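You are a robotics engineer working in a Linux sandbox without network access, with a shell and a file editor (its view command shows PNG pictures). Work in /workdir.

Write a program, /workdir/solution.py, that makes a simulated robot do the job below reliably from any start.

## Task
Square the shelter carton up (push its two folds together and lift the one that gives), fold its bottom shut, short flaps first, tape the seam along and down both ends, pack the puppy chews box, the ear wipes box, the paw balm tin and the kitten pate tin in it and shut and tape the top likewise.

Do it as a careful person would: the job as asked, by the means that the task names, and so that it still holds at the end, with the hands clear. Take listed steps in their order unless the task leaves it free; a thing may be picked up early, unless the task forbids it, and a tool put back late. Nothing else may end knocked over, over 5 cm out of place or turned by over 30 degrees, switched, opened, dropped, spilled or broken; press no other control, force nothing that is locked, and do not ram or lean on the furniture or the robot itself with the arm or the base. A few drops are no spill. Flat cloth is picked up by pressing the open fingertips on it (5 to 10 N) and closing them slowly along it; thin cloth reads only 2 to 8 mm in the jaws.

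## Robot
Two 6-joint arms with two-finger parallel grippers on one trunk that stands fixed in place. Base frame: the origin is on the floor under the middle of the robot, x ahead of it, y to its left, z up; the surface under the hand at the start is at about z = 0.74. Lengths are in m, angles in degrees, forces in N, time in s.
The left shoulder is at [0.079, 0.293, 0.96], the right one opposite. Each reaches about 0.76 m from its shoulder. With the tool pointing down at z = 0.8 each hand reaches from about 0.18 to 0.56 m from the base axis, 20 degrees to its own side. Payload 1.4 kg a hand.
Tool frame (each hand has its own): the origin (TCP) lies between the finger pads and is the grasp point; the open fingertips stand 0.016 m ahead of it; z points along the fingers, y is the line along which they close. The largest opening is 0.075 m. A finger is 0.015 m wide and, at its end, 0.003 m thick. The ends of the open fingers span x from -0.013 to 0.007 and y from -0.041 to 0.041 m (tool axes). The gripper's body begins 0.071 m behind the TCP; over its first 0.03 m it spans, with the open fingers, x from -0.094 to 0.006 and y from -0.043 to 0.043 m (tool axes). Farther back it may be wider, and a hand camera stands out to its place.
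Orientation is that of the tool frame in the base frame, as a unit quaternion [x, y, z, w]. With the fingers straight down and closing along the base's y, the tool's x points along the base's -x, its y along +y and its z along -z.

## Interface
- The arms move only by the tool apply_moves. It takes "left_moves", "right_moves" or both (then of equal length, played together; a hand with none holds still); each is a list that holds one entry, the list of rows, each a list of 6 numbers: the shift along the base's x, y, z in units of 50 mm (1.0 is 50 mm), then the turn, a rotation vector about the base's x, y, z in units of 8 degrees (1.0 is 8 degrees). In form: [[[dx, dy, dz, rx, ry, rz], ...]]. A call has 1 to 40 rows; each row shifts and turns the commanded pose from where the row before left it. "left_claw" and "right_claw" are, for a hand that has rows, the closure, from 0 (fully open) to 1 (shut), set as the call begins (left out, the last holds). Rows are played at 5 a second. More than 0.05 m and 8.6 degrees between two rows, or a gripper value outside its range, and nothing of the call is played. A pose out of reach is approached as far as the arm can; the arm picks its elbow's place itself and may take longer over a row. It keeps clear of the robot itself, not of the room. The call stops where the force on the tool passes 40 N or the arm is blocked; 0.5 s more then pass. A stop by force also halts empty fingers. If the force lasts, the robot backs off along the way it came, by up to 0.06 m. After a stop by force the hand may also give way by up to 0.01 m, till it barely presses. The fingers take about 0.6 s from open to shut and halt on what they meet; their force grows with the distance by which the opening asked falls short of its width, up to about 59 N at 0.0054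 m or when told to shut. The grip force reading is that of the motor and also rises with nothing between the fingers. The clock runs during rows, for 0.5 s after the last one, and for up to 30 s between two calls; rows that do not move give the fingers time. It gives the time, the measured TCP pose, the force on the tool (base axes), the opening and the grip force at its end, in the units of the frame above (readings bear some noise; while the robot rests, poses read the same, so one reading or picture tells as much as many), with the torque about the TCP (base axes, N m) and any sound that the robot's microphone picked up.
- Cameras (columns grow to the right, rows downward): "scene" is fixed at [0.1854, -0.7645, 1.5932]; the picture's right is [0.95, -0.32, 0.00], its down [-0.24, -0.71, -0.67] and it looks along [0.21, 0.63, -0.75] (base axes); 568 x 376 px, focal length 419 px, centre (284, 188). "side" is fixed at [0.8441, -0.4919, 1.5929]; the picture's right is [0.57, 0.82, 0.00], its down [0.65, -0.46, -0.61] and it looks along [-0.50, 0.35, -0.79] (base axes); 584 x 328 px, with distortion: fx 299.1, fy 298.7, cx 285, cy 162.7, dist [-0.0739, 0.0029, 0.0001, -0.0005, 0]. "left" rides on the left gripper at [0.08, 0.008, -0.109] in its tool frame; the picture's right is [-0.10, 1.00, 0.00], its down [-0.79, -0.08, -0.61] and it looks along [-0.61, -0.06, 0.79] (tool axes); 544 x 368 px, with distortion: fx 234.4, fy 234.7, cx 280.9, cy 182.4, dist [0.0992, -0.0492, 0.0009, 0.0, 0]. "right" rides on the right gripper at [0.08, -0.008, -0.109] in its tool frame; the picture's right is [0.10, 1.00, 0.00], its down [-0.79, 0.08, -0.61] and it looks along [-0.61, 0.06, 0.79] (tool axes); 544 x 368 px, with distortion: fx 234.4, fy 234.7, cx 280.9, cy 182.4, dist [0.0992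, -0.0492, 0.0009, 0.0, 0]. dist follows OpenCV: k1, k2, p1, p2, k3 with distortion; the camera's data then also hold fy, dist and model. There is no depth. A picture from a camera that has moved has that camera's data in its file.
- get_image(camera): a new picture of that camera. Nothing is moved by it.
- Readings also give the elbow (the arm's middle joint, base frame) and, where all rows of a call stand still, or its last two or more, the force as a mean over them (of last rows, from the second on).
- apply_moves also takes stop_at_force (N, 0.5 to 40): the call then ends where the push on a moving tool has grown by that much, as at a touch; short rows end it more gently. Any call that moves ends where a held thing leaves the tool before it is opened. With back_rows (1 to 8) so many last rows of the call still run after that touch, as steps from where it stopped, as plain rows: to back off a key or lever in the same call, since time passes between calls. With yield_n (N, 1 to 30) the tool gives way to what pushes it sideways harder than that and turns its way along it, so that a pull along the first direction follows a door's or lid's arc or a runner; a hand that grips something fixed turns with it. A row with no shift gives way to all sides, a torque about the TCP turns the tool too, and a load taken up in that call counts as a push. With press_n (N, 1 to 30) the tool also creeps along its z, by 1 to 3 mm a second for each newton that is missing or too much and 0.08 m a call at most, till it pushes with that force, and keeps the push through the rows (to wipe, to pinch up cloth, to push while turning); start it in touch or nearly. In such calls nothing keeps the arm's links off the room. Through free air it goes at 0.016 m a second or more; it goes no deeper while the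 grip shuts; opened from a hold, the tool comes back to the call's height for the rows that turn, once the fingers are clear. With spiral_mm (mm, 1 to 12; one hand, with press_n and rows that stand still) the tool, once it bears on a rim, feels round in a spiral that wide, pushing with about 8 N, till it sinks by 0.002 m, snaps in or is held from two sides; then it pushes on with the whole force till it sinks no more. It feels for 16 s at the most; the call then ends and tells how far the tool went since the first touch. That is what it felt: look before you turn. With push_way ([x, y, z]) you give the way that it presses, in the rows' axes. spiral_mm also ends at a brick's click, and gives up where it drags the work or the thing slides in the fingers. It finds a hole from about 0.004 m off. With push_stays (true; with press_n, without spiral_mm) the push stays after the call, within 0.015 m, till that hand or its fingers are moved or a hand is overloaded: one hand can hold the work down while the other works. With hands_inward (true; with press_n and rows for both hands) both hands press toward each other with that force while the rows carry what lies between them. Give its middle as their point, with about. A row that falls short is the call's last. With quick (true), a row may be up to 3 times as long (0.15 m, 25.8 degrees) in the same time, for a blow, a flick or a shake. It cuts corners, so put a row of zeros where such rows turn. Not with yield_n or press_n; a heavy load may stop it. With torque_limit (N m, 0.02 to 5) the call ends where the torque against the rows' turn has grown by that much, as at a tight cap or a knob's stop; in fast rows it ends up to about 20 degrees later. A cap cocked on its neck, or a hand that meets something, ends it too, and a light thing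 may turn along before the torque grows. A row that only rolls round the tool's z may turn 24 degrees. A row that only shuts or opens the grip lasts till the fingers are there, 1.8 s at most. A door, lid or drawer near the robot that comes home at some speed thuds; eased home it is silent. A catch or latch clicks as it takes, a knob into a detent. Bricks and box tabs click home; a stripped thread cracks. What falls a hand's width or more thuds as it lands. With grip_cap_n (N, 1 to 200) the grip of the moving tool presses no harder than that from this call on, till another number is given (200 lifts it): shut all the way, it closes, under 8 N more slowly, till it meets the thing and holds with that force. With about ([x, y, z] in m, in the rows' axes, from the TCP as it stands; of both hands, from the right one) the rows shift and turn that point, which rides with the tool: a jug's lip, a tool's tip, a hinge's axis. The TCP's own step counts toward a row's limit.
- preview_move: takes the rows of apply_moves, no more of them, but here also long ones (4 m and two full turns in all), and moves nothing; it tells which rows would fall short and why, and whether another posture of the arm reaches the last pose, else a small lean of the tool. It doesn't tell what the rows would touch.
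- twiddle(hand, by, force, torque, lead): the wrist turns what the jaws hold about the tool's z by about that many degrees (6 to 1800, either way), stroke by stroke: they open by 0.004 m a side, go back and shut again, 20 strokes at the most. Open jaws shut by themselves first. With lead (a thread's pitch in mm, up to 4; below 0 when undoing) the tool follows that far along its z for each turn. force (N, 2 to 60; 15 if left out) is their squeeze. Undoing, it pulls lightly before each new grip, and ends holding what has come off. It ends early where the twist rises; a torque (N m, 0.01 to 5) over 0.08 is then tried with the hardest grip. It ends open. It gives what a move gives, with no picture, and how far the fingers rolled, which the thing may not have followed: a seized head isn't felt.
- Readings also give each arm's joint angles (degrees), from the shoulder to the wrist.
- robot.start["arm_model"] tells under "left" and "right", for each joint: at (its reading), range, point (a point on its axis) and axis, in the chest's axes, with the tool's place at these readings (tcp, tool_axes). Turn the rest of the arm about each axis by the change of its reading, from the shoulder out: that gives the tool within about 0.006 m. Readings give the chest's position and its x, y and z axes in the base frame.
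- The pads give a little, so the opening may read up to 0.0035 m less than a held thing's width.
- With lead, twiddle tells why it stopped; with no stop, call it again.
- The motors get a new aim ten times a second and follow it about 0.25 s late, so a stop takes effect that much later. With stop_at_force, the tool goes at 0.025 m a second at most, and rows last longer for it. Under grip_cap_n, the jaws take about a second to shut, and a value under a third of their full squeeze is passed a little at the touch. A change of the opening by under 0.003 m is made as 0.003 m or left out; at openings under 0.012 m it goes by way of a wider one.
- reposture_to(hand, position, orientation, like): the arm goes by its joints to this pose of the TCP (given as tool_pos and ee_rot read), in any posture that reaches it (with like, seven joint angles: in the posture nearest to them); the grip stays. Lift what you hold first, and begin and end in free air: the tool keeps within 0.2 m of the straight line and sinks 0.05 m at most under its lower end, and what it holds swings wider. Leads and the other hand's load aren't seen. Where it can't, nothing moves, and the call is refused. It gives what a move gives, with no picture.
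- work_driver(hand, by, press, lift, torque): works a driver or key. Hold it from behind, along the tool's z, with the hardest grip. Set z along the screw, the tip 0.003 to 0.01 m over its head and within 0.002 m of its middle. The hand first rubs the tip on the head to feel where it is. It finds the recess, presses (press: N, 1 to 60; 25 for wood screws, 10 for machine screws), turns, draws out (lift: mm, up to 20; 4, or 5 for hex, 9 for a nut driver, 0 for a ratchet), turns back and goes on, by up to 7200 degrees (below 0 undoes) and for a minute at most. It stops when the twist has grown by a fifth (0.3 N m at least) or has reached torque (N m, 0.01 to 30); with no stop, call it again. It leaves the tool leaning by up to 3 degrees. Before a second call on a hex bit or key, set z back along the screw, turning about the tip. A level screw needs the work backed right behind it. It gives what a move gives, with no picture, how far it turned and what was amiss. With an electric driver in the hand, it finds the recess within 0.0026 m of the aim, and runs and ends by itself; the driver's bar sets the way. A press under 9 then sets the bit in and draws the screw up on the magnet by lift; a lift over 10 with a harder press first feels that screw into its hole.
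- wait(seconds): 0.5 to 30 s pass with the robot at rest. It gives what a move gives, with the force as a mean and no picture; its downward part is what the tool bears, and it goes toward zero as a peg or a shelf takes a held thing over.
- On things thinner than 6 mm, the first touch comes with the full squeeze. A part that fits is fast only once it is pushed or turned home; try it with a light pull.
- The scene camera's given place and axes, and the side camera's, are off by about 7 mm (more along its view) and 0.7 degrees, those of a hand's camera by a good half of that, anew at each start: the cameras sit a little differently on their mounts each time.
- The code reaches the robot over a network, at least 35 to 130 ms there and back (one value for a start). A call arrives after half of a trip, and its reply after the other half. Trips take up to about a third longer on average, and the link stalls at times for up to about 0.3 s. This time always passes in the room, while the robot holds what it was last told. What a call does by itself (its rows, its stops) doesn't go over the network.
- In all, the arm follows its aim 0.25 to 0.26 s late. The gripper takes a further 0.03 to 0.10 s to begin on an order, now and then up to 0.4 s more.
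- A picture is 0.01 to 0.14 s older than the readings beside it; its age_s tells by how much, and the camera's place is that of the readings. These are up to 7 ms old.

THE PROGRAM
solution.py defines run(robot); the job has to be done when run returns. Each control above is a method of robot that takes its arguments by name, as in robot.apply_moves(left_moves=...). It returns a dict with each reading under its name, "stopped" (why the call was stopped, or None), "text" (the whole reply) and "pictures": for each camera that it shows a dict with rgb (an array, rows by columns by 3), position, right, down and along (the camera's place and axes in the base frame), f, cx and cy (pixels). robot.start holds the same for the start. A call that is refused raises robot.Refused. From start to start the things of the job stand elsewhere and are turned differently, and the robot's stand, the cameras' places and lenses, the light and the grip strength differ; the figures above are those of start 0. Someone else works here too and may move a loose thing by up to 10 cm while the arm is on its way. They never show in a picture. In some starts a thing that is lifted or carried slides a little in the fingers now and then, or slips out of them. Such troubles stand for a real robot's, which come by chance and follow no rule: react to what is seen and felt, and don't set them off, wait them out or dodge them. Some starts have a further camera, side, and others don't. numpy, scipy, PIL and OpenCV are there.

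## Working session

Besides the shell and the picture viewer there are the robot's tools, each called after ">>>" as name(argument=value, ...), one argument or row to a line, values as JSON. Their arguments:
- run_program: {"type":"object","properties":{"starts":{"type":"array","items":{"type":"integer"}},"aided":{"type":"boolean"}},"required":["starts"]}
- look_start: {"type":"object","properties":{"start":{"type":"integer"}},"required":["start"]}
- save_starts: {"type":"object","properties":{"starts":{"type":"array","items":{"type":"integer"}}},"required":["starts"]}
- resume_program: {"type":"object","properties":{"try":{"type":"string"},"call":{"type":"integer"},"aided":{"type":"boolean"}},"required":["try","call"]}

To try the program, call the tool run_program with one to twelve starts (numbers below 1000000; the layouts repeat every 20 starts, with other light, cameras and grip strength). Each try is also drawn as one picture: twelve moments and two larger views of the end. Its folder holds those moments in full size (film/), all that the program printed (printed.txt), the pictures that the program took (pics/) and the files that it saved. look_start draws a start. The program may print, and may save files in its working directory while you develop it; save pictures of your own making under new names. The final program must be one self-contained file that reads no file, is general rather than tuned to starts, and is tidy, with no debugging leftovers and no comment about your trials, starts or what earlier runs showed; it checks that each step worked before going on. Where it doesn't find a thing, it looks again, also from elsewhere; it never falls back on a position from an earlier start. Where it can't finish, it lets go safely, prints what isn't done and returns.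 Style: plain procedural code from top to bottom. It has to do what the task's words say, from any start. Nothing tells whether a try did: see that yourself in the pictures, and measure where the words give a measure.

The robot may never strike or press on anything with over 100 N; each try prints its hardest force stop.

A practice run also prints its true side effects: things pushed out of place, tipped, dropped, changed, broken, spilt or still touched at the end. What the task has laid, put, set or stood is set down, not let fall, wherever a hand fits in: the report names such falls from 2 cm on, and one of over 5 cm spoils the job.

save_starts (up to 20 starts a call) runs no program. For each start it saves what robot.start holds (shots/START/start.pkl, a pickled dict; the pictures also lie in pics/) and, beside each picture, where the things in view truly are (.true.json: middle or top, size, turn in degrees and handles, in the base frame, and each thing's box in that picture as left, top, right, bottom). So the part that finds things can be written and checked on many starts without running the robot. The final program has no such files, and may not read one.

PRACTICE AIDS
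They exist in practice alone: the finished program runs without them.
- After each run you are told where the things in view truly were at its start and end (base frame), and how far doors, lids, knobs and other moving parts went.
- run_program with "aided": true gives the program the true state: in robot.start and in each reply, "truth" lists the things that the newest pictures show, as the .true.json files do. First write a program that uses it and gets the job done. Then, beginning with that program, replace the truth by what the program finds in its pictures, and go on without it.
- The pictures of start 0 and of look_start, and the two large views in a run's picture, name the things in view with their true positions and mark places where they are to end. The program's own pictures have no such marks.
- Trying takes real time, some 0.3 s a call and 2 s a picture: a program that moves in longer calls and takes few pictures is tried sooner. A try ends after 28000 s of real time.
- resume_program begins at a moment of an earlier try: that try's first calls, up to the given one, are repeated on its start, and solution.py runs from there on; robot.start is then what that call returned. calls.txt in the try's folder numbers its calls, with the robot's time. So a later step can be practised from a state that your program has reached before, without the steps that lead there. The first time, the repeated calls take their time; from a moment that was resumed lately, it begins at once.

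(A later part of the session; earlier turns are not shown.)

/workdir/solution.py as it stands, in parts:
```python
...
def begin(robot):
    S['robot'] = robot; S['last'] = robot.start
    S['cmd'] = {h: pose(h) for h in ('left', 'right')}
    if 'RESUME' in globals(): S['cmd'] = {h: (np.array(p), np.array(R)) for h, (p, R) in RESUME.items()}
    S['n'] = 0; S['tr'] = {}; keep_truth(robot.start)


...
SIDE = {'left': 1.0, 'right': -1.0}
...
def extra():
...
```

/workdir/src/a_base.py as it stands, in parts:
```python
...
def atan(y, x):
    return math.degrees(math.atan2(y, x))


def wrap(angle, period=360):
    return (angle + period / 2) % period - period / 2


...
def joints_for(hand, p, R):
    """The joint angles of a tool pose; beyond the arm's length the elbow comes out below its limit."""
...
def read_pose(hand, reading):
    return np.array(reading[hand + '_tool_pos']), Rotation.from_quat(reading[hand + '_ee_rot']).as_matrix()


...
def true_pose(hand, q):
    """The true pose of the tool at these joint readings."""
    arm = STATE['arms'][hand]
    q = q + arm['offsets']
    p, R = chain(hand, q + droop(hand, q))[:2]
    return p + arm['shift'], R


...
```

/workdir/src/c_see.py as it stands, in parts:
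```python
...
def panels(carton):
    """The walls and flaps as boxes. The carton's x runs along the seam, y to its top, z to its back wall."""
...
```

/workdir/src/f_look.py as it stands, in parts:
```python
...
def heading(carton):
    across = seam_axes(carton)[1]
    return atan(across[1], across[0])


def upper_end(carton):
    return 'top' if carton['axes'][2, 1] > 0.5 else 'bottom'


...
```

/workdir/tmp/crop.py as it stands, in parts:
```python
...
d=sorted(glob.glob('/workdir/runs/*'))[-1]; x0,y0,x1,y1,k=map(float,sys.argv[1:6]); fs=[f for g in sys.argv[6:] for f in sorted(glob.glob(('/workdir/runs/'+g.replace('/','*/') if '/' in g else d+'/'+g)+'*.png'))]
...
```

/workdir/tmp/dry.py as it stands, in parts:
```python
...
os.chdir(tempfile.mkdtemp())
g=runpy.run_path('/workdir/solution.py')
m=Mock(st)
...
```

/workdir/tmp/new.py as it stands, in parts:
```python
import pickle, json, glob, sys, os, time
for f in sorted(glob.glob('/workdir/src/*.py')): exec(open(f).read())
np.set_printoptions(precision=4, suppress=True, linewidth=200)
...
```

```bash
cd /workdir && cat dev/lib0.py; grep -n "def keep_truth" -A45 dev/lib1.py; head -12 runs/050_start6/calls.txt; ls runs/050_start6 runs/050_start6/film; cat tmp/mont.py tmp/crop.py tmp/v.sh tmp/lg.sh; python3 -c "
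import json;d=json.load(open('shots/0/pics/000_scene.true.json'));print(d.keys());[print(t) for t in d['things'][:5]]"
```

```text
import time
import numpy as np
import cv2
from scipy.spatial.transform import Rotation as Rot

np.set_printoptions(precision=4, suppress=True, linewidth=200)
S = {}
DOWN = np.array([[-1.0, 0, 0], [0, 1, 0], [0, 0, -1]])


import math
def rx(a): c, s = math.cos(math.radians(a)), math.sin(math.radians(a)); return np.array([[1, 0, 0], [0, c, -s], [0, s, c]])
def ry(a): c, s = math.cos(math.radians(a)), math.sin(math.radians(a)); return np.array([[c, 0, s], [0, 1, 0], [-s, 0, c]])
def rz(a): c, s = math.cos(math.radians(a)), math.sin(math.radians(a)); return np.array([[c, -s, 0], [s, c, 0], [0, 0, 1]])
def unit(v): v = np.asarray(v, float); return v / np.linalg.norm(v)


def frame(z, x):
    z = unit(z); x = np.asarray(x, float); x = unit(x - z * (x @ z))
    return np.column_stack([x, np.cross(z, x), z])


def pose(h, r=None):
    r = r or S['last']
    return np.array(r[h + '_tool_pos']), Rot.from_quat(r[h + '_ee_rot']).as_matrix()


def begin(robot):
    S['robot'] = robot; S['last'] = robot.start
    S['cmd'] = {h: pose(h) for h in ('left', 'right')}
    if 'RESUME' in globals(): S['cmd'] = {h: (np.array(p), np.array(R)) for h, (p, R) in RESUME.items()}
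    S['n'] = 0; S['tr'] = {}; keep_truth(robot.start)


def fm(v): return ','.join(f'{x:.0f}' if abs(x) > 0.5 else '0' for x in v)


def log(*a):
    with open('log.txt', 'a') as f: print(*a, file=f)


def brief(tag='', hands=('left', 'right')):
    r = S['last']
    out = f"[{S['n']}] t={r['clock']:.1f} {tag} {(r['stopped'] or '')[:75]}"
    for h in hands:
        p, R = pose(h); pc, Rc = S['cmd'][h]
        out += f" | {h[0]} {fm(p*1000)} e={fm((p-pc)*1000)} a={fm(np.degrees(Rot.from_matrix(R@Rc.T).as_rotvec()))} F={fm(r[h+'_contact_force'])} w={r[h+'_gripper_width']*1000:.1f} m={margin(h,p,R):.0f}"
    log(out + extra())
    import pickle
    with open('trace.pkl', 'ab') as f: pickle.dump(dict(n=S['n'], tag=tag, cmd=dict(S['cmd']), r={k: v for k, v in r.items() if k not in ('pictures', 'text')}), f)


def path_rows(start, pts, step, turn):
    p0, R0 = start; segs = []
    for p, R in pts:
        p = p0 if p is None else np.asarray(p, float); R = R0 if R is None else R
        rv = Rot.from_matrix(R @ R0.T).as_rotvec()
        n = max(1, int(np.ceil(max(np.linalg.norm(p - p0) / step, np.degrees(np.linalg.norm(rv)) / turn) - 1e-9)))
        segs.append((p - p0, rv, n)); p0, R0 = p, R
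    return segs, (p0, R0)


def move(left=None, right=None, step=0.03, turn=7.0, hold=0, lc=None, rc=None, tag='', **kw):
    want = {h: v for h, v in (('left', left), ('right', right)) if v is not None}
    segs = {}; ends = {}
    for h, pts in want.items():
        segs[h], ends[h] = path_rows(S['cmd'][h], pts, step, turn)
    rows = {h: [] for h in want}
    for i in range(max(len(s) for s in segs.values())):
        n = max(s[i][2] for s in segs.values() if i < len(s))
        for h, s in segs.items():
            row = [0.0] * 6 if i >= len(s) else list(s[i][0] / n / 0.05) + list(np.degrees(s[i][1]) / n / 8)
            rows[h] += [[float(v) for v in row]] * n
    for h in rows: rows[h] += [[0.0] * 6] * hold
    for h in rows:
        p, R = S['cmd'][h]
        for row in rows[h]:
            p = p + np.array(row[:3]) * 0.05; R = Rot.from_rotvec(np.radians(row[3:]) * 8).as_matrix() @ R
            if margin(h, p, R) < 0.5: raise RuntimeError(f'{tag} {h} unreachable {p} {ik(h,p,R)}')
    total = len(next(iter(rows.values())))
    for k in range(0, total, 40):
        args = dict(kw)
        for h in rows: args[h + '_moves'] = [rows[h][k:k + 40]]
        if lc is not None: args['left_claw'] = lc
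        if rc is not None: args['right_claw'] = rc
        S['last'] = S['robot'].apply_moves(**args); S['n'] += 1
        short = any('out of reach' in k for k in S['last'])
        if S['last']['stopped'] or short: break
    for h in want: S['cmd'][h] = pose(h) if S['last']['stopped'] or short else ends[h]
    brief(tag, list(want))
    return S['last']


def shot(*cams):
    out = []
    for c in cams:
        r = S['robot'].get_image(camera=c); S['n'] += 1; pic = r['pictures'][c]; out.append(pic); keep_truth(r)
        cv2.imwrite(f"s{S['n']:03d}_{c}.png", pic['rgb'][..., ::-1])
        import pickle; pickle.dump(dict(pic={k: v for k, v in pic.items() if k != 'rgb'}, truth=r.get('truth'), last={k: v for k, v in S['last'].items() if k != 'pictures'}), open(f"s{S['n']:03d}_{c}.pkl", 'wb'))
    return out
10:def keep_truth(r):
11-    tr = {t['name'].replace('shelter carton ', ''): t for t in r.get('truth') or []}
12-    S['tr'].update(tr)
13-    for n in ('left wall', 'right wall', 'back wall'):
14-        if n in tr: S['th'] = tr[n]['now'] if n != 'back wall' else 180 - tr[n]['now']
15-    th = S.get('th', 2.0); e = V(cosd(th), 0, sind(th)); nr = V(sind(th), 0, -cosd(th)); A = []; B = []
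16-    walls = {'front': (-0.075 * e, -Z, 0.0505), 'back': (0.075 * e, Z, 0.0505), 'right': (V(0.11, 0, 0), nr, 0.047), 'left': (V(-0.11, 0, 0), -nr, 0.047)}
17-    for w, (c, n, hh) in walls.items():
18-        t = tr.get('shelter carton' if w == 'front' else w + ' wall')
19-        if t: A.append(c + 0.00175 * n); B.append(t['centre'])
20-        for end, sg in (('top', 1), ('bottom', -1)):
21-            t = tr.get(f'{w} {end} flap')
22-            if t:
23-                a = t['now']; ax = V(0, sg, 0)
24-                A.append(c + hh * ax + 0.038 * (cosd(a) * ax - sind(a) * n) + 0.00175 * (cosd(a) * n + sind(a) * ax)); B.append(t['centre'])
25-    if len(A) >= 3:
26-        A = np.array(A); B = np.array(B)
27-        if np.linalg.svd(A - A.mean(0))[1][1] > 0.03:
28-            R = Rot.align_vectors(B - B.mean(0), A - A.mean(0))[0].as_matrix()
29-            S['box'] = (B.mean(0) - R @ A.mean(0), R); S['fit'] = np.abs((A - A.mean(0)) @ R.T - (B - B.mean(0))).max(); S['boxn'] = S['n']
30-
31-
32-def extra():
33-    r = S['last']; keep_truth(r); out = ''
34-    for k in r:
35-        if k not in ('stopped', 'text', 'clock', 'truth', 'pictures') and not k.startswith(('left_', 'right_', 'chest', 'left joints', 'right joints', 'stopped')): out += f'\n    !! {k}: {r[k]}'
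36-    tr = {t['name'].replace('shelter carton ', ''): t for t in r.get('truth') or []}
37-    if tr:
38-        out += '\n    ' + ' '.join(''.join(w[0] for w in n.split()[:2]) + f"={t['now']:.0f}" for n, t in sorted(tr.items()) if 'flap' in n and abs(t['now']) > 1.5)
39-        if S.get('boxn') == S['n']:
40-            c, R = S['box']; u = R[:, 0]; vv = R[:, 1]; f = np.cross(Z, u)
41-            out += f" th={S['th']:.1f} C {fm(c*1000)} y{np.degrees(np.arctan2(u[1],u[0])):.0f} p{np.degrees(np.arctan2(vv[2],vv@f)):.0f} r{np.degrees(np.arcsin(u[2])):.0f}"
42-        n = 'red tape gun'
43-        if n in tr: out += f" | gun {fm(np.array(tr[n]['centre'])*1000)} y{tr[n]['yaw']:.0f} {tr[n].get('tilt', '')}"
44-    return out
45-
46-
47-def V(*a): return np.array(a, float)
48-Z = V(0, 0, 1)
49-
50-
51-def tip(p, R):
52-    """tool pose with the fingertips at p"""
53-    return np.asarray(p, float) - R[:, 2] * 0.016, R
54-
55-
1 3.3 s apply_moves
2 6.7 s apply_moves
3 6.8 s get_image
4 6.9 s get_image
5 12.1 s apply_moves
6 12.2 s get_image
7 14.2 s apply_moves
8 14.3 s get_image
9 16.4 s apply_moves
10 16.4 s get_image
11 18.9 s apply_moves
12 19.0 s get_image
runs/050_start6:
calls.txt
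film
film.png
log.txt
note.txt
pics
printed.txt
s003_scene.pkl
s003_scene.png
s004_side.pkl
s004_side.png
s006_left.pkl
s006_left.png
s008_left.pkl
s008_left.png
s010_left.pkl
s010_left.png
s012_left.pkl
s012_left.png
s014_left.pkl
s014_left.png
s016_left.pkl
s016_left.png
s018_left.pkl
s018_left.png
s020_left.pkl
s020_left.png
s022_left.pkl
s022_left.png
s024_left.pkl
s024_left.png
s026_left.pkl
s026_left.png
s028_left.pkl
s028_left.png
s030_left.pkl
s030_left.png
s033_left.pkl
s033_left.png
s036_left.pkl
s036_left.png
s038_left.pkl
s038_left.png
s040_left.pkl
s040_left.png
s042_left.pkl
s042_left.png
s045_right.pkl
s045_right.png
s047_right.pkl
s047_right.png
s049_right.pkl
s049_right.png
s051_right.pkl
s051_right.png
s053_right.pkl
s053_right.png
s055_right.pkl
s055_right.png
s057_right.pkl
s057_right.png
s059_right.pkl
s059_right.png
s061_right.pkl
s061_right.png
s063_right.pkl
s063_right.png
s065_right.pkl
s065_right.png
s067_right.pkl
s067_right.png
s069_right.pkl
s069_right.png
s071_right.pkl
s071_right.png
s073_right.pkl
s073_right.png
s075_right.pkl
s075_right.png
s077_right.pkl
s077_right.png
s079_right.pkl
s079_right.png
solution.py
trace.pkl

runs/050_start6/film:
00_0s.png
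01_7s.png
02_12s.png
03_25s.png
04_37s.png
05_46s.png
06_63s.png
07_70s.png
08_84s.png
09_98s.png
10_104s.png
11_114s.png
import sys, cv2, numpy as np, os
out=sys.argv[1]; cols=int(sys.argv[2]); s=float(sys.argv[3]); ims=[]
for f in sys.argv[4:]:
    im=cv2.imread(f); im=cv2.resize(im,None,fx=s,fy=s,interpolation=cv2.INTER_CUBIC if s>1 else cv2.INTER_AREA)
    cv2.putText(im,os.path.basename(f)[:-4],(4,16),0,0.55,(0,255,255),1); ims.append(im)
H=max(i.shape[0] for i in ims); W=max(i.shape[1] for i in ims)
ims=[cv2.copyMakeBorder(i,0,H-i.shape[0],0,W-i.shape[1],0) for i in ims]
while len(ims)%cols: ims.append(ims[0]*0)
cv2.imwrite(out,np.vstack([np.hstack(ims[i:i+cols]) for i in range(0,len(ims),cols)]))
import sys,cv2,numpy as np,glob
d=sorted(glob.glob('/workdir/runs/*'))[-1]; x0,y0,x1,y1,k=map(float,sys.argv[1:6]); fs=[f for g in sys.argv[6:] for f in sorted(glob.glob(('/workdir/runs/'+g.replace('/','*/') if '/' in g else d+'/'+g)+'*.png'))]
cv2.imwrite('/workdir/tmp/a.png',np.hstack([cv2.resize(cv2.imread(f)[int(y0):int(y1),int(x0):int(x1)],None,fx=k,fy=k,interpolation=cv2.INTER_LANCZOS4) for f in fs]))
#!/bin/bash
# log + montage of the latest run: v.sh cols scale [glob]
cd /workdir; d=$(ls -d runs/* | tail -1); tmp/lg.sh; [ -f $d/note.txt ] && cat $d/note.txt; [ -s $d/printed.txt ] && tail -20 $d/printed.txt
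[ "$1" != "-" ] && python3 tmp/mont.py tmp/a.png ${1:-4} ${2:-0.75} $d/${3:-s}*.png
#!/bin/bash
# latest log, one line a call
d=${1:-$(ls -d /workdir/runs/* | tail -1)}; echo $d
python3 - "$d" <<'P'
import sys,re
t=open(sys.argv[1]+'/log.txt').read().replace('\n    ',' # ').replace('stopped in row','STOP').replace('the force on the tool changed by as much as','force').replace('pe gun','gun').replace('| carton','C').replace('| inside','I')
t=re.sub(r' a=0,0,0| w=0.0| t=[\d.]+','',t)
t=re.sub(r'bw=[-0-9.]* |rw=[-0-9.]* | w=7[0-9.]*| m=[1-9][0-9]','',t)
last=None;out=[]
for l in t.split('\n'):
    m=re.search(r' \| gun.*',l)
    if m:
        if m.group(0)==last: l=l.replace(last,'')
        last=m.group(0)
    out.append(l)
print('\n'.join(out))
P
dict_keys(['time_s', 'things'])
{'name': 'shelter carton', 'centre': [0.374, -0.13, 0.742], 'size': [0.22, 0.101, 0.004], 'yaw': -113.0, 'tilt': 0, 'foot_top_z': [0.74, 0.743]}
{'name': 'puppy chews box', 'centre': [0.456, 0.196, 0.757], 'size': [0.055, 0.085, 0.034], 'yaw': 136.0, 'tilt': 0, 'foot_top_z': [0.74, 0.774], 'box': [251, 118, 270, 138]}
{'name': 'shelter carton inside', 'top': [0.333, -0.113, 0.818], 'size': [0.208, 0.138], 'yaw': -113.0}
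{'name': 'ear wipes box', 'centre': [0.305, 0.231, 0.753], 'size': [0.045, 0.07, 0.026], 'yaw': 132.0, 'tilt': 0, 'foot_top_z': [0.74, 0.766], 'box': [202, 125, 228, 147]}
{'name': 'paw balm tin', 'centre': [0.321, 0.087, 0.755], 'size': [0.052, 0.052, 0.03], 'yaw': -167.0, 'tilt': 0, 'foot_top_z': [0.74, 0.77], 'box': [221, 156, 240, 176]}
```

```bash
cd /workdir && rm -f .gitignore && mkdir -p bak && cp -r src bak/src_01 && cat > dev/dbg.py <<'EOF'


# ================================================================ DEBUG LAYER (dev builds only)
import pickle, base64, sys, time, traceback
np.set_printoptions(precision=4, suppress=True, linewidth=200)
fm = lambda v: ','.join(f'{x:.0f}' if abs(x) > 0.5 else '0' for x in np.ravel(v))
DBG = dict(n=0, tr={}, now={})
def log(*a, f='log.txt'):
    with open(f, 'a') as o: print(*a, file=o)
def note(*a):
    log(*a, f='sum.txt'); log('##', *a)
def short(t): return t['name'].replace('shelter carton ', '')
def true_carton(tr):
    th = [tr[n]['now'] if n != 'back wall' else 180 - tr[n]['now'] for n in ('left wall', 'right wall', 'back wall') if n in tr]
    if not th: return None
    names = ['front', 'back', 'left', 'right']
    c = dict(middle=0 * Z, axes=np.eye(3), shear=th[0], **{e: np.array([(tr.get(f'{w} {e} flap') or DBG['tr'].get(f'{w} {e} flap') or {'now': 0})['now'] for w in names], float) for e in ('bottom', 'top')})
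    mids = panels(c)[0]; A = []; B = []
    for i, w in enumerate(names):
        for j, n in enumerate(('shelter carton' if w == 'front' else w + ' wall', w + ' bottom flap', w + ' top flap')):
            if n in tr: A.append(mids[3 * i + j]); B.append(tr[n]['centre'])
    if len(A) < 3: return None
    A = np.array(A); B = np.array(B)
    if np.linalg.svd(A - A.mean(0))[1][1] < 0.03: return None
    R = Rotation.align_vectors(B - B.mean(0), A - A.mean(0))[0].as_matrix()
    return dict(c, middle=B.mean(0) - R @ A.mean(0), axes=R)
def show_carton(c):
    R = c['axes']; f = np.cross(Z, R[:, 0])
    return f"C {fm(c['middle'] * 1000)} y{heading(c):.0f} p{atan(R[2, 1], R[:, 1] @ f):.0f} r{np.degrees(np.arcsin(R[2, 0])):.0f} s{c['shear']:.0f} b{fm(c['bottom'])} t{fm(c['top'])}"
def caller():
    names = [f.name for f in traceback.extract_stack()[:-2] if f.name not in ('move', 'together', 'g', 'grip', 'roll')]
    return names[-1]
class Proxy:
    def __init__(s, r): s.r = r; s.start = r.start; s.Refused = r.Refused; s.keep(r.start)
    def keep(s, r):
        DBG['now'] = {short(t): t for t in r.get('truth') or []}; DBG['tr'].update(DBG['now'])
        c = true_carton(DBG['now'])
        if c: DBG['carton'] = c
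        return c
    def apply_moves(s, **k):
        r = s.r.apply_moves(**k); DBG['n'] += 1; c = s.keep(r); o = f"{DBG['n']} {caller()}"
        for h in SIDE:
            if h + '_moves' in k:
                p, R = true_pose(h, joints_for(h, *read_pose(h, r)))
                o += f" |{h[0]} {fm((p + FINGER * R[:, 2]) * 1000)} F{fm(r[h + '_contact_force'])}" + (f" w{r[h + '_gripper_width'] * 1000:.0f}" if h + '_claw' in k else '')
        if c and show_carton(c) != DBG.get('said'): DBG['said'] = show_carton(c); o += ' | ' + DBG['said']
        log(o)
        odd = {a: b for a, b in r.items() if b and a not in ('text', 'clock', 'truth', 'pictures') and not a.startswith(('left_', 'right_', 'chest', 'left joints', 'right joints'))}
        if odd:
            text = ' '.join(f'{a}: {b}'[:70] for a, b in odd.items())
            (log if 'rip' in text and len(odd) == 1 else note)(f"   !{DBG['n']} {caller()} {text}")
        with open('trace.pkl', 'ab') as f: pickle.dump(dict(n=DBG['n'], k=k, r={a: b for a, b in r.items() if a not in ('pictures', 'text')}), f)
        return r
    def get_image(s, **k):
        r = s.r.get_image(**k); DBG['n'] += 1; s.keep(r); return r
def spy(name, show):
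    f = globals()[name]
    def g(*a, **k):
        r = f(*a, **k); t = show(r, *a)
        if t: note(f"   {DBG['n']} {t}")
        return r
    globals()[name] = g
def plain_state(): return {k: v for k, v in STATE.items() if k not in ('robot', 'reading')}
def keep_pic(pic, *a):
    pickle.dump(dict(pic={k: v for k, v in pic.items() if k not in ('rgb', 'warm', 'light', 'green')}, state=plain_state(), tr=DBG['tr'], carton=DBG.get('carton'),
                     reading={a: b for a, b in STATE['reading'].items() if a not in ('pictures', 'text', 'truth')}), open(f"s{DBG['n']:03d}_{pic['name']}.pkl", 'wb'))
    cv2.imwrite(f"s{DBG['n']:03d}_{pic['name']}.png", pic['rgb'][..., ::-1])
def keep_state(*a):
    with open('states.pkl', 'ab') as f: pickle.dump((DBG['n'], None, plain_state()), f)
def say_spot(r, pics, name, *a):
    t = DBG['tr'].get('red tape gun' if name == GUN else name)
    if not r: return f'spot {name} FAILED'
    p, R = STATE['things'][name]
    if not t: return f'spot {name.split()[1]} {r:.2f} {fm(p[:2] * 1000)}'
    e = (p - t['centre'])[:2] * 1000; a = 0 if name.endswith('tin') else wrap(atan(R[1, 0], R[0, 0]) - t['yaw'], 90)
    text = f"spot {name.split()[1]} {r:.2f} err {fm(e)} a{a:.0f}"
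    if r < 0.6 or np.abs(e).max() > 3 or abs(a) > 3: return text
    log('##', text)
def say_carton(c, *a):
    t = DBG.get('carton'); end = upper_end(c)
    if not t: return f"look {DBG.get('share', 0):.2f} " + show_carton(c)
    return f"look {DBG.pop('share', 0):.2f} err {fm((c['middle'] - t['middle']) * 1000)} y{heading(c) - heading(t):.0f} s{c['shear'] - t['shear']:.0f} f{fm(c[end] - t[end])} TRUE {show_carton(t)}"
spy('prepared', keep_pic); spy('move', keep_state); spy('spot', say_spot); spy('look_at_carton', say_carton)
spy('fit_carton', lambda r, *a: DBG.update(share=max(r[1], DBG.get('share', 0))))
spy('calibrate', lambda r, *a: f'calibrated {r:.2f} ' + say_carton(STATE['carton']))
FIRST, LAST, RESUME, EXTRA = 0, 99, None, None
def run(robot):
    robot = Proxy(robot)
    if RESUME:
        options = pickle.loads(base64.b64decode(RESUME))
        _, DBG['n'], state = min(options, key=lambda o: abs(o[0] - robot.start['clock'])); STATE.update(state, robot=robot, reading=robot.start)
    else: begin(robot)
    try:
        for k, (name, f) in list(enumerate(job()))[FIRST:LAST + 1]:
            with open('states.pkl', 'ab') as o: pickle.dump((DBG['n'], k, plain_state()), o)
            note(f"{k} {name} @{DBG['n']} t{STATE['reading']['clock']:.0f}"); f()
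        with open('states.pkl', 'ab') as o: pickle.dump((DBG['n'], LAST + 1, plain_state()), o)
        if EXTRA: EXTRA()
        note(f"END @{DBG['n']} t{STATE['reading']['clock']:.0f}")
    except Exception as e:
        note(f"FAIL @{DBG['n']} {e!r} " + '<'.join(x.name + ':' + str(x.lineno) for x in traceback.extract_tb(e.__traceback__)[-1:0:-1] if x.name != 'g'))
EOF
cat > build.py <<'EOF'
"""build.py final | build.py LAST [extra.py] | build.py LAST [extra.py] from=RUN step=K (or call=N first=K)"""
import sys,glob,pickle,base64,re,py_compile
a=[x for x in sys.argv[1:] if '=' not in x]; o=dict(x.split('=') for x in sys.argv[1:] if '=' in x)
s=''.join(open(f).read() for f in sorted(glob.glob('/workdir/src/*.py')))
def states(d):
    with open(d+'/states.pkl','rb') as f:
        while True:
            try: yield pickle.load(f)
            except EOFError: return
if a[0]!='final':
    s+=open('/workdir/dev/dbg.py').read()+f'LAST = {a[0]}\n'
    if 'from' in o:
        opts=[]
        for i,name in enumerate(o['from'].split(',')):
          for d in sorted(glob.glob('/workdir/runs/'+(name.replace('_','_start') if '_' in name else name+'_*'))):
            hit=[e for e in states(d) if (e[1]==int(o['step']) if 'step' in o else e[0]==int(o['call'].split(',')[i]))]
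            if not hit: continue
            n,k,st=hit[-1]; clock=[float(l.split()[1]) for l in open(d+'/calls.txt') if l.startswith(f'{n} ')][0]
            opts.append((clock,n,st)); print('resume',d.split('/')[-1],'call',n)
        s+=f"FIRST = {o.get('first',o.get('step',99))}\nRESUME = {base64.b64encode(pickle.dumps(opts))!r}\n"
    for f in a[1:]: s+=open(f).read()
open('/workdir/solution.py','w').write(s); py_compile.compile('/workdir/solution.py',doraise=True)
EOF
cat > tmp/s.sh <<'EOF'
#!/bin/bash
# summaries of a run (default: the latest)
cd /workdir; n=${1:-$(ls runs | tail -1 | cut -c1-3)}; for d in runs/${n/_/_start}*; do echo "== $d"; tail -${2:-60} $d/sum.txt; done
EOF
chmod +x tmp/s.sh; python3 build.py 5; ls -d runs/04[7-9]*; tail -3 runs/047*/calls.txt; head -3 runs/047*/calls.txt
```

```text
runs/047_start13
runs/048_start13
runs/049_start13
121 250.3 s apply_moves
122 250.4 s get_image
123 250.6 s get_image
1 4.2 s apply_moves
2 5.7 s apply_moves
3 6.6 s apply_moves
```

>>> run_program(
  starts=[13,0,6,3],
  aided=true,
)

```text
start 13: the program ran to its end; ended at 188 s after 94 calls; force stops 0; side effects: none; picture: runs/051_start13/film.png
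truly, at the start (base frame, m): shelter carton middle [0.405, -0.136, 0.742], turned -86.0 degrees; puppy chews box middle [0.353, 0.031, 0.757], turned -100.0 degrees; shelter carton inside top [0.361, -0.139, 0.818], turned -86.0 degrees; ear wipes box middle [0.434, 0.219, 0.753], turned -98.0 degrees; paw balm tin middle [0.369, 0.136, 0.755], turned 14.0 degrees; kitten pate tin middle [0.464, 0.13, 0.757], turned -68.0 degrees; shelter carton left bottom flap middle [0.318, -0.107, 0.748], turned to 0.0 degrees (shut 90.0, open 0.0); shelter carton front bottom flap middle [0.317, -0.142, 0.742], turned to 0.0 degrees (shut 90.0, open 0.0); shelter carton left wall middle [0.403, -0.101, 0.748], turned to 2.0 degrees (shut 90.0, open 0.0); keeper cap middle [0.291, 0.468, 0.749], turned -93.0 degrees; treat tube middle [0.278, 0.326, 0.781], turned -83.0 degrees; shelter carton back bottom flap middle [0.327, -0.292, 0.751], turned to 0.0 degrees (shut 90.0, open 0.0); shelter carton left top flap middle [0.487, -0.095, 0.748], turned to 0.0 degrees (shut 90.0, open 0.0); shelter carton front top flap middle [0.494, -0.13, 0.742], turned to 0.0 degrees (shut 90.0, open 0.0); treat tube middle [0.388, 0.329, 0.781], turned -80.0 degrees; shelter carton back wall middle [0.415, -0.286, 0.751], turned to 178.0 degrees (shut 90.0, open 0.0)
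truly, at the end (base frame, m): shelter carton middle [0.427, -0.114, 0.868], turned -73.0 degrees; puppy chews box middle [0.353, 0.031, 0.757], turned -100.0 degrees; shelter carton inside top [0.47, -0.101, 0.791], turned -73.0 degrees; ear wipes box middle [0.434, 0.219, 0.753], turned -98.0 degrees; paw balm tin middle [0.369, 0.136, 0.755], turned 14.0 degrees; kitten pate tin middle [0.464, 0.13, 0.757], turned -68.0 degrees; shelter carton front top flap middle [0.342, -0.14, 0.868], turned to 0.4 degrees (shut 90.0, open 0.0); shelter carton front bottom flap middle [0.512, -0.089, 0.868], turned to 0.3 degrees (shut 90.0, open 0.0); shelter carton left top flap middle [0.326, -0.073, 0.804], turned to 0.0 degrees (shut 90.0, open 0.0); shelter carton left wall middle [0.408, -0.049, 0.804], turned to 54.6 degrees (shut 90.0, open 0.0); shelter carton right top flap middle [0.39, -0.287, 0.806], turned to 0.7 degrees (shut 90.0, open 0.0); shelter carton left bottom flap middle [0.489, -0.025, 0.804], turned to 0.0 degrees (shut 90.0, open 0.0); shelter carton right wall middle [0.471, -0.263, 0.806], turned to 54.6 degrees (shut 90.0, open 0.0); shelter carton back top flap middle [0.367, -0.223, 0.742], turned to 0.8 degrees (shut 90.0, open 0.0); shelter carton back wall middle [0.452, -0.197, 0.742], turned to 125.4 degrees (shut 90.0, open 0.0); shelter carton right bottom flap middle [0.553, -0.238, 0.806], turned to 0.0 degrees (shut 90.0, open 0.0)
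truly, parts that move: shelter carton left bottom flap turns from 90 (shut) to 0 (open) degrees: 0 at the start, 0 to 0 on the way, 0 at the end; shelter carton front bottom flap turns from 90 (shut) to 0 (open) degrees: 0 at the start, 0 to 0.3 on the way, 0.3 at the end; shelter carton left wall turns from 90 (shut) to 0 (open) degrees: 2 at the start, 2 to 135 on the way, 54.6 at the end; shelter carton back bottom flap turns from 90 (shut) to 0 (open) degrees: 0 at the start, 0 to 0.3 on the way, 0.3 at the end; shelter carton left top flap turns from 90 (shut) to 0 (open) degrees: 0 at the start, 0 to 0 on the way, 0 at the end; shelter carton front top flap turns from 90 (shut) to 0 (open) degrees: 0 at the start, 0 to 0.4 on the way, 0.4 at the end; shelter carton back wall turns from 90 (shut) to 0 (open) degrees: 178 at the start, 45 to 178 on the way, 125.4 at the end; shelter carton right wall turns from 90 (shut) to 0 (open) degrees: 2 at the start, 2 to 135 on the way, 54.6 at the end

start 0: the program ran to its end; ended at 117 s after 66 calls; force stops 0; side effects: none; picture: runs/051_start0/film.png
truly, at the start (base frame, m): shelter carton middle [0.374, -0.13, 0.742], turned -113.0 degrees; puppy chews box middle [0.456, 0.196, 0.757], turned 136.0 degrees; shelter carton inside top [0.333, -0.113, 0.818], turned -113.0 degrees; ear wipes box middle [0.305, 0.231, 0.753], turned 132.0 degrees; paw balm tin middle [0.321, 0.087, 0.755], turned -167.0 degrees; kitten pate tin middle [0.426, 0.065, 0.757], turned 38.0 degrees; shelter carton back wall middle [0.315, -0.268, 0.751], turned to 178.0 degrees (shut 90.0, open 0.0); shelter carton left wall middle [0.388, -0.098, 0.748], turned to 2.0 degrees (shut 90.0, open 0.0);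 shelter carton front bottom flap middle [0.293, -0.095, 0.742], turned to 0.0 degrees (shut 90.0, open 0.0); shelter carton front top flap middle [0.456, -0.165, 0.742], turned to 0.0 degrees (shut 90.0, open 0.0); shelter carton back bottom flap middle [0.234, -0.233, 0.751], turned to 0.0 degrees (shut 90.0, open 0.0); shelter carton back top flap middle [0.397, -0.303, 0.751], turned to 0.0 degrees (shut 90.0, open 0.0); shelter carton left bottom flap middle [0.31, -0.064, 0.748], turned to 0.0 degrees (shut 90.0, open 0.0); shelter carton left top flap middle [0.466, -0.131, 0.748], turned to 0.0 degrees (shut 90.0, open 0.0); shelter carton right wall middle [0.301, -0.3, 0.744], turned to 2.0 degrees (shut 90.0, open 0.0); treat tube middle [0.403, 0.371, 0.781], turned -85.0 degrees
truly, at the end (base frame, m): shelter carton middle [0.374, -0.13, 0.742], turned -113.0 degrees; puppy chews box middle [0.456, 0.196, 0.757], turned 136.0 degrees; shelter carton inside top [0.333, -0.113, 0.818], turned -113.0 degrees; ear wipes box middle [0.305, 0.231, 0.753], turned 132.0 degrees; paw balm tin middle [0.321, 0.087, 0.755], turned -167.0 degrees; kitten pate tin middle [0.426, 0.065, 0.757], turned 38.0 degrees; shelter carton left wall middle [0.388, -0.098, 0.748], turned to 2.0 degrees (shut 90.0, open 0.0); shelter carton left top flap middle [0.466, -0.131, 0.748], turned to 0.0 degrees (shut 90.0, open 0.0); shelter carton left bottom flap middle [0.31, -0.064, 0.748], turned to 0.0 degrees (shut 90.0, open 0.0); shelter carton front top flap middle [0.456, -0.165, 0.742], turned to 0.0 degrees (shut 90.0, open 0.0); shelter carton front bottom flap middle [0.293, -0.095, 0.742], turned to 0.0 degrees (shut 90.0, open 0.0); shelter carton back wall middle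 [0.315, -0.268, 0.751], turned to 178.0 degrees (shut 90.0, open 0.0); shelter carton back top flap middle [0.397, -0.303, 0.751], turned to 0.0 degrees (shut 90.0, open 0.0); shelter carton right wall middle [0.301, -0.3, 0.744], turned to 2.0 degrees (shut 90.0, open 0.0); shelter carton back bottom flap middle [0.234, -0.233, 0.751], turned to 0.0 degrees (shut 90.0, open 0.0); wiring chart middle [0.674, -0.046, 0.873], turned 89.0 degrees
truly, parts that move: shelter carton back wall turns from 90 (shut) to 0 (open) degrees: 178 at the start, 178 to 178 on the way, 178 at the end; shelter carton left wall turns from 90 (shut) to 0 (open) degrees: 2 at the start, 2 to 2 on the way, 2 at the end; shelter carton front bottom flap turns from 90 (shut) to 0 (open) degrees: 0 at the start, 0 to 0 on the way, 0 at the end; shelter carton front top flap turns from 90 (shut) to 0 (open) degrees: 0 at the start, 0 to 0 on the way, 0 at the end; shelter carton back bottom flap turns from 90 (shut) to 0 (open) degrees: 0 at the start, 0 to 0 on the way, 0 at the end; shelter carton back top flap turns from 90 (shut) to 0 (open) degrees: 0 at the start, 0 to 0 on the way, 0 at the end; shelter carton left bottom flap turns from 90 (shut) to 0 (open) degrees: 0 at the start, 0 to 0 on the way, 0 at the end; shelter carton left top flap turns from 90 (shut) to 0 (open) degrees: 0 at the start, 0 to 0 on the way, 0 at the end

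start 6: the program ran to its end; ended at 228 s after 121 calls; force stops 0; side effects: none; picture: runs/051_start6/film.png
truly, at the start (base frame, m): shelter carton middle [0.301, -0.112, 0.742], turned -93.0 degrees; puppy chews box middle [0.237, 0.051, 0.757], turned 89.0 degrees; shelter carton inside top [0.257, -0.11, 0.818], turned -93.0 degrees; ear wipes box middle [0.4, 0.222, 0.753], turned -54.0 degrees; paw balm tin middle [0.203, 0.237, 0.755], turned -23.0 degrees; kitten pate tin middle [0.334, 0.127, 0.757], turned 6.0 degrees; shelter carton left wall middle [0.303, -0.077, 0.748], turned to 2.0 degrees (shut 90.0, open 0.0); shelter carton left top flap middle [0.388, -0.081, 0.748], turned to 0.0 degrees (shut 90.0, open 0.0); shelter carton left bottom flap middle [0.218, -0.073, 0.748], turned to 0.0 degrees (shut 90.0, open 0.0); shelter carton front top flap middle [0.39, -0.116, 0.742], turned to 0.0 degrees (shut 90.0, open 0.0); shelter carton front bottom flap middle [0.213, -0.108, 0.742], turned to 0.0 degrees (shut 90.0, open 0.0); shelter carton back wall middle [0.294, -0.261, 0.751], turned to 178.0 degrees (shut 90.0, open 0.0); shelter carton back top flap middle [0.383, -0.266, 0.751], turned to 0.0 degrees (shut 90.0, open 0.0); shelter carton back bottom flap middle [0.205, -0.257, 0.751], turned to 0.0 degrees (shut 90.0, open 0.0); treat tube middle [0.355, 0.356, 0.781], turned -86.0 degrees; treat tube middle [0.246, 0.366, 0.781], turned -89.0 degrees
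truly, at the end (base frame, m): shelter carton middle [0.304, -0.145, 0.742], turned -98.0 degrees; puppy chews box middle [0.237, 0.051, 0.757], turned 89.0 degrees; shelter carton inside top [0.26, -0.139, 0.819], turned -98.0 degrees; ear wipes box middle [0.4, 0.222, 0.753], turned -54.0 degrees; paw balm tin middle [0.203, 0.237, 0.755], turned -23.0 degrees; kitten pate tin middle [0.334, 0.127, 0.757], turned 6.0 degrees; shelter carton back bottom flap middle [0.195, -0.281, 0.751], turned to 0.0 degrees (shut 90.0, open 0.0); shelter carton back wall middle [0.283, -0.293, 0.751], turned to 178.0 degrees (shut 90.0, open 0.0); shelter carton left bottom flap middle [0.225, -0.098, 0.748], turned to 0.0 degrees (shut 90.0, open 0.0); shelter carton left wall middle [0.309, -0.11, 0.748], turned to 2.0 degrees (shut 90.0, open 0.0); shelter carton right wall middle [0.278, -0.328, 0.744], turned to 2.0 degrees (shut 90.0, open 0.0); shelter carton back top flap middle [0.371, -0.306, 0.751], turned to 0.0 degrees (shut 90.0, open 0.0); shelter carton front bottom flap middle [0.216, -0.132, 0.742], turned to -0.0 degrees (shut 90.0, open 0.0); shelter carton left top flap middle [0.393, -0.122, 0.748], turned to 0.0 degrees (shut 90.0, open 0.0); shelter carton front top flap middle [0.392, -0.158, 0.742], turned to -0.0 degrees (shut 90.0, open 0.0); red tape gun middle [0.324, -0.505, 0.769], turned 18.0 degrees
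truly, parts that move: shelter carton left wall turns from 90 (shut) to 0 (open) degrees: 2 at the start, 2 to 2 on the way, 2 at the end; shelter carton left top flap turns from 90 (shut) to 0 (open) degrees: 0 at the start, 0 to 0 on the way, 0 at the end; shelter carton left bottom flap turns from 90 (shut) to 0 (open) degrees: 0 at the start, 0 to 0 on the way, 0 at the end; shelter carton front top flap turns from 90 (shut) to 0 (open) degrees: 0 at the start, 0 to 0 on the way, -0 at the end; shelter carton front bottom flap turns from 90 (shut) to 0 (open) degrees: 0 at the start, 0 to 0 on the way, -0 at the end; shelter carton back wall turns from 90 (shut) to 0 (open) degrees: 178 at the start, 178 to 178 on the way, 178 at the end; shelter carton back top flap turns from 90 (shut) to 0 (open) degrees: 0 at the start, 0 to 0 on the way, 0 at the end; shelter carton back bottom flap turns from 90 (shut) to 0 (open) degrees: 0 at the start, 0 to 0 on the way, 0 at the end

start 3: the program ran to its end; ended at 218 s after 105 calls; force stops 0; side effects: none; picture: runs/051_start3/film.png
truly, at the start (base frame, m): shelter carton middle [0.4, -0.167, 0.742], turned -94.0 degrees; puppy chews box middle [0.404, 0.138, 0.757], turned -15.0 degrees; shelter carton inside top [0.356, -0.164, 0.818], turned -94.0 degrees; ear wipes box middle [0.523, -0.012, 0.753], turned -94.0 degrees; paw balm tin middle [0.52, 0.178, 0.755], turned -80.0 degrees; kitten pate tin middle [0.309, 0.133, 0.757], turned 27.0 degrees; shelter carton left bottom flap middle [0.318, -0.126, 0.748], turned to 0.0 degrees (shut 90.0, open 0.0); shelter carton left wall middle [0.402, -0.132, 0.748], turned to 2.0 degrees (shut 90.0, open 0.0); shelter carton front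 bottom flap middle [0.312, -0.161, 0.742], turned to 0.0 degrees (shut 90.0, open 0.0); shelter carton left top flap middle [0.487, -0.137, 0.748], turned to 0.0 degrees (shut 90.0, open 0.0); shelter carton front top flap middle [0.489, -0.173, 0.742], turned to 0.0 degrees (shut 90.0, open 0.0); shelter carton back bottom flap middle [0.302, -0.311, 0.751], turned to 0.0 degrees (shut 90.0, open 0.0); shelter carton back wall middle [0.391, -0.316, 0.751], turned to 178.0 degrees (shut 90.0, open 0.0); treat tube middle [0.336, 0.308, 0.781], turned -91.0 degrees; keeper cap middle [0.368, 0.447, 0.749], turned -101.0 degrees; shelter carton back top flap middle [0.479, -0.322, 0.751], turned to 0.0 degrees (shut 90.0, open 0.0)
truly, at the end (base frame, m): shelter carton middle [0.408, -0.12, 0.866], turned -73.0 degrees; puppy chews box middle [0.404, 0.138, 0.757], turned -15.0 degrees; shelter carton inside top [0.451, -0.107, 0.789], turned -73.0 degrees; ear wipes box middle [0.523, -0.012, 0.753], turned -93.0 degrees; paw balm tin middle [0.52, 0.178, 0.755], turned -80.0 degrees; kitten pate tin middle [0.309, 0.133, 0.757], turned 27.0 degrees; shelter carton front bottom flap middle [0.493, -0.094, 0.865], turned to 0.5 degrees (shut 90.0, open 0.0); shelter carton front top flap middle [0.323, -0.145, 0.865], turned to 1.5 degrees (shut 90.0, open 0.0); shelter carton left wall middle [0.389, -0.056, 0.802], turned to 53.2 degrees (shut 90.0, open 0.0); shelter carton left bottom flap middle [0.47, -0.032, 0.803], turned to 1.1 degrees (shut 90.0, open 0.0); shelter carton right top flap middle [0.372, -0.294, 0.805], turned to -0.4 degrees (shut 90.0, open 0.0); shelter carton left top flap middle [0.307, -0.081, 0.803], turned to 0.3 degrees (shut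 90.0, open 0.0); shelter carton right wall middle [0.453, -0.269, 0.805], turned to 53.2 degrees (shut 90.0, open 0.0); shelter carton back top flap middle [0.349, -0.231, 0.742], turned to 0.9 degrees (shut 90.0, open 0.0); shelter carton right bottom flap middle [0.535, -0.244, 0.805], turned to 0.0 degrees (shut 90.0, open 0.0); shelter carton back wall middle [0.434, -0.205, 0.742], turned to 126.8 degrees (shut 90.0, open 0.0)
truly, parts that move: shelter carton left bottom flap turns from 90 (shut) to 0 (open) degrees: 0 at the start, 0 to 1.3 on the way, 1.1 at the end; shelter carton left wall turns from 90 (shut) to 0 (open) degrees: 2 at the start, 2 to 135 on the way, 53.2 at the end; shelter carton front bottom flap turns from 90 (shut) to 0 (open) degrees: 0 at the start, 0 to 0.5 on the way, 0.5 at the end; shelter carton left top flap turns from 90 (shut) to 0 (open) degrees: 0 at the start, 0 to 0.3 on the way, 0.3 at the end; shelter carton front top flap turns from 90 (shut) to 0 (open) degrees: 0 at the start, 0 to 2.3 on the way, 1.5 at the end; shelter carton back bottom flap turns from 90 (shut) to 0 (open) degrees: 0 at the start, 0 to 1.2 on the way, 0.6 at the end; shelter carton back wall turns from 90 (shut) to 0 (open) degrees: 178 at the start, 45 to 178 on the way, 126.8 at the end; shelter carton back top flap turns from 90 (shut) to 0 (open) degrees: 0 at the start, 0 to 5.9 on the way, 0.9 at the end
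```

```bash
cd /workdir && tmp/s.sh; grep -v travel runs/051_start13/log.txt | sed -n '/^## 4/,$p'
```

```text
== runs/051_start0
0 find the things @0 t0
   37 calibrated 0.79 look 0.00 err -2,1,0 y-0 s0 f0,0,0,0 TRUE C 345,-199,746 y-23 p-0 r0 s2 b0,0,0,0 t0,0,0,0
   41 spot balm 0.61 err -3,2 a0
   41 spot pate 0.76 err -1,4 a0
1 choose a place to work @41 t77
2 make room @41 t77
3 lay the tape gun ready @41 t77
4 square the carton up @51 t93
   56 look 0.95 err -1,1,0 y-0 s0 f1,-1,0,0 TRUE C 345,-199,746 y-23 p-0 r-0 s2 b0,0,0,0 t0,0,0,0
   !59 push_folds right hand out of reach, approached as far as the arm can: row 2 (row 
FAIL @66 Failed('the left hand cannot reach its next pose') move:269<together:1215<push_folds:1283<square_up:1295
== runs/051_start13
0 find the things @0 t0
   37 calibrated 0.79 look 0.00 err -2,-4,0 y-0 s0 f0,0,0,0 TRUE C 410,-211,746 y4 p-0 r-0 s2 b0,0,0,0 t0,0,0,0
   41 spot chews 0.82 err -2,-3 a-1
   41 spot wipes 0.94 err -2,-3 a-0
   41 spot balm 0.58 err -2,-1 a0
   41 spot pate 0.39 err -190,205 a0
1 choose a place to work @41 t86
2 make room @41 t86
3 lay the tape gun ready @41 t86
   43 spot gun 0.76 err 1,-7 a1
4 square the carton up @51 t104
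   56 look 0.98 err -2,-4,0 y-0 s-0 f1,0,0,0 TRUE C 410,-211,746 y4 p-0 r-0 s2 b0,0,0,0 t0,0,0,0
   77 look 0.67 err -1,-3,0 y0 s-0 f0,0,0,1 TRUE C 409,-161,818 y4 p-0 r-0 s81 b0,0,0,0 t0,0,0,0
5 stand the carton bottom up @77 t148
FAIL @94 Failed('the carton is not recognised') look_at_carton:995<carry:1364<tip_over:1376
== runs/051_start3
0 find the things @0 t0
   37 calibrated 0.80 look 0.00 err 0,-7,0 y-0 s0 f0,0,0,0 TRUE C 395,-242,747 y-4 p0 r0 s2 b0,0,0,0 t0,0,0,0
   37 spot gun 0.90 err 2,-7 a1
   41 spot chews 0.74 err 1,-5 a-0
   41 spot wipes 0.94 err 0,-4 a0
   41 spot pate 0.68 err 1,-5 a0
1 choose a place to work @41 t81
2 make room @41 t81
3 lay the tape gun ready @41 t81
   43 spot gun 0.78 err 2,-9 a1
4 square the carton up @51 t99
   56 look 0.97 err 1,-7,0 y0 s0 f0,0,0,0 TRUE C 395,-242,746 y-4 p0 r0 s2 b0,0,0,0 t0,0,0,0
   76 look 0.64 err 0,-5,0 y-0 s1 f0,0,0,2 TRUE C 401,-198,817 y-4 p0 r-0 s79 b0,0,0,0 t0,0,0,0
5 stand the carton bottom up @76 t142
   93 look 0.42 err 7,-31,11 y0 s41 f1,0,-2,0 TRUE C 436,-145,807 y12 p-180 r-0 s58 b0,0,1,0 t2,1,0,0
   105 look 0.87 err 2,-5,0 y-0 s74 f1,0,-1,0 TRUE C 421,-162,804 y17 p180 r-0 s53 b0,1,1,0 t2,1,0,0
FAIL @105 Failed('no posture to carry the carton') carry:1350<tip_over:1374
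== runs/051_start6
0 find the things @0 t0
   37 calibrated 0.75 look 0.00 err -1,-3,0 y-0 s0 f0,0,0,0 TRUE C 298,-187,746 y-3 p-0 r-0 s2 b0,0,0,0 t0,0,0,0
   37 spot gun 0.89 err 3,0 a1
   41 spot wipes 0.75 err -2,2 a-4
   41 spot balm 0.53 err 0,1 a0
1 choose a place to work @41 t82
2 make room @41 t82
3 lay the tape gun ready @41 t82
4 square the carton up @51 t98
   56 look 0.91 err -1,-3,0 y0 s-0 f0,0,-1,0 TRUE C 298,-186,746 y-3 p-0 r-0 s2 b0,0,0,0 t0,0,0,0
   77 look 0.99 err 0,-2,-1 y0 s-0 f0,-1,-2,0 TRUE C 297,-194,746 y-4 p-0 r-0 s2 b0,0,0,0 t0,0,0,0
   99 look 0.97 err -1,-3,-1 y0 s-0 f0,0,-3,0 TRUE C 296,-202,746 y-6 p-0 r-0 s2 b0,0,0,0 t0,0,0,0
   121 look 0.92 err -1,-4,-1 y0 s-0 f0,-1,-3,0 TRUE C 293,-219,746 y-8 p-0 r0 s2 b0,0,0,0 t0,0,0,0
FAIL @121 Failed('the carton does not open') square_up:1299
## 4 square the carton up @51 t104
##    56 look 0.98 err -2,-4,0 y-0 s-0 f1,0,0,0 TRUE C 410,-211,746 y4 p-0 r-0 s2 b0,0,0,0 t0,0,0,0
59 push_folds |l 414,-22,738 F-2,2,2 |r 441,-410,742 F-1,-2,8
60 push_folds |l 413,-24,738 F0,6,7 |r 440,-406,748 F1,0,-1
61 settle |r 441,-406,749 F-1,0,0
62 settle |r 441,-406,748 F0,0,0
63 push_folds |l 414,-28,739 F-1,3,3 |r 439,-397,749 F1,-4,0 | C 410,-209,747 y4 p-0 r-0 s2 b0,0,0,0 t0,0,0,0
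64 push_folds |l 414,-29,739 F-2,8,3 |r 439,-395,750 F1,-9,0 | C 411,-209,746 y4 p-0 r-0 s2 b0,0,0,0 t0,0,0,0
65 push_folds |l 416,-31,740 F-1,12,4 |r 436,-393,767 F0,-12,0 | C 410,-209,755 y3 p-0 r-0 s8 b0,0,0,0 t0,0,0,0
66 push_folds |l 418,-32,741 F-2,19,4 |r 435,-388,781 F2,-19,4 | C 409,-207,761 y3 p0 r-0 s13 b0,0,0,0 t0,0,0,0
67 push_folds |l 417,-29,739 F-1,3,2 |r 430,-243,896 F-1,-1,0 | C 407,-132,820 y3 p0 r-1 s93 b0,0,0,0 t0,0,0,0
68 push_folds |l 422,-80,876 F1,3,0 |r 429,-236,900 F-1,-4,0 | C 408,-155,888 y6 p4 r-37 s135 b0,0,0,0 t0,0,0,0
69 push_folds |l 420,-42,751 F-1,1,1 |r 429,-236,898 F0,0,0 | C 408,-139,825 y4 p-0 r-4 s103 b0,0,0,0 t0,0,0,0
70 push_folds |l 416,-21,742 F0,0,-1 |r 430,-249,899 F0,0,2 | C 408,-144,818 y4 p0 r0 s94 b0,0,0,0 t0,0,0,0
71 push_folds |r 438,-352,899 F-2,0,0 | C 409,-161,818 y4 p-0 r0 s81 b0,0,0,0 t0,0,0,0
72 push_folds |l 416,1,836 F0,0,-1
##    77 look 0.67 err -1,-3,0 y0 s-0 f0,0,0,1 TRUE C 409,-161,818 y4 p-0 r-0 s81 b0,0,0,0 t0,0,0,0
## 5 stand the carton bottom up @77 t148
80 carry |l 401,-37,814 F-1,1,1 |r 418,-290,822 F0,0,-2
81 carry |l 403,-51,817 F0,6,1 |r 415,-277,822 F0,-7,1 | C 410,-159,818 y3 p-0 r0 s82 b0,0,0,0 t0,0,0,0
82 carry |l 414,-69,900 F1,0,0 |r 408,-276,901 F0,0,0 | C 445,-172,815 y20 p180 r-0 s73 b0,0,0,0 t0,1,0,0
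83 carry |l 412,-70,887 F0,3,5 |r 406,-275,885 F0,0,2 | C 443,-168,814 y20 p180 r0 s70 b0,0,0,0 t0,1,0,0
84 carry |l 414,-31,870 F0,0,0 |r 406,-310,870 F-1,1,0 | C 439,-156,805 y17 p-180 r-0 s55 b0,0,0,0 t0,1,0,1
## FAIL @94 Failed('the carton is not recognised') look_at_carton:995<carry:1364<tip_over:1376
```

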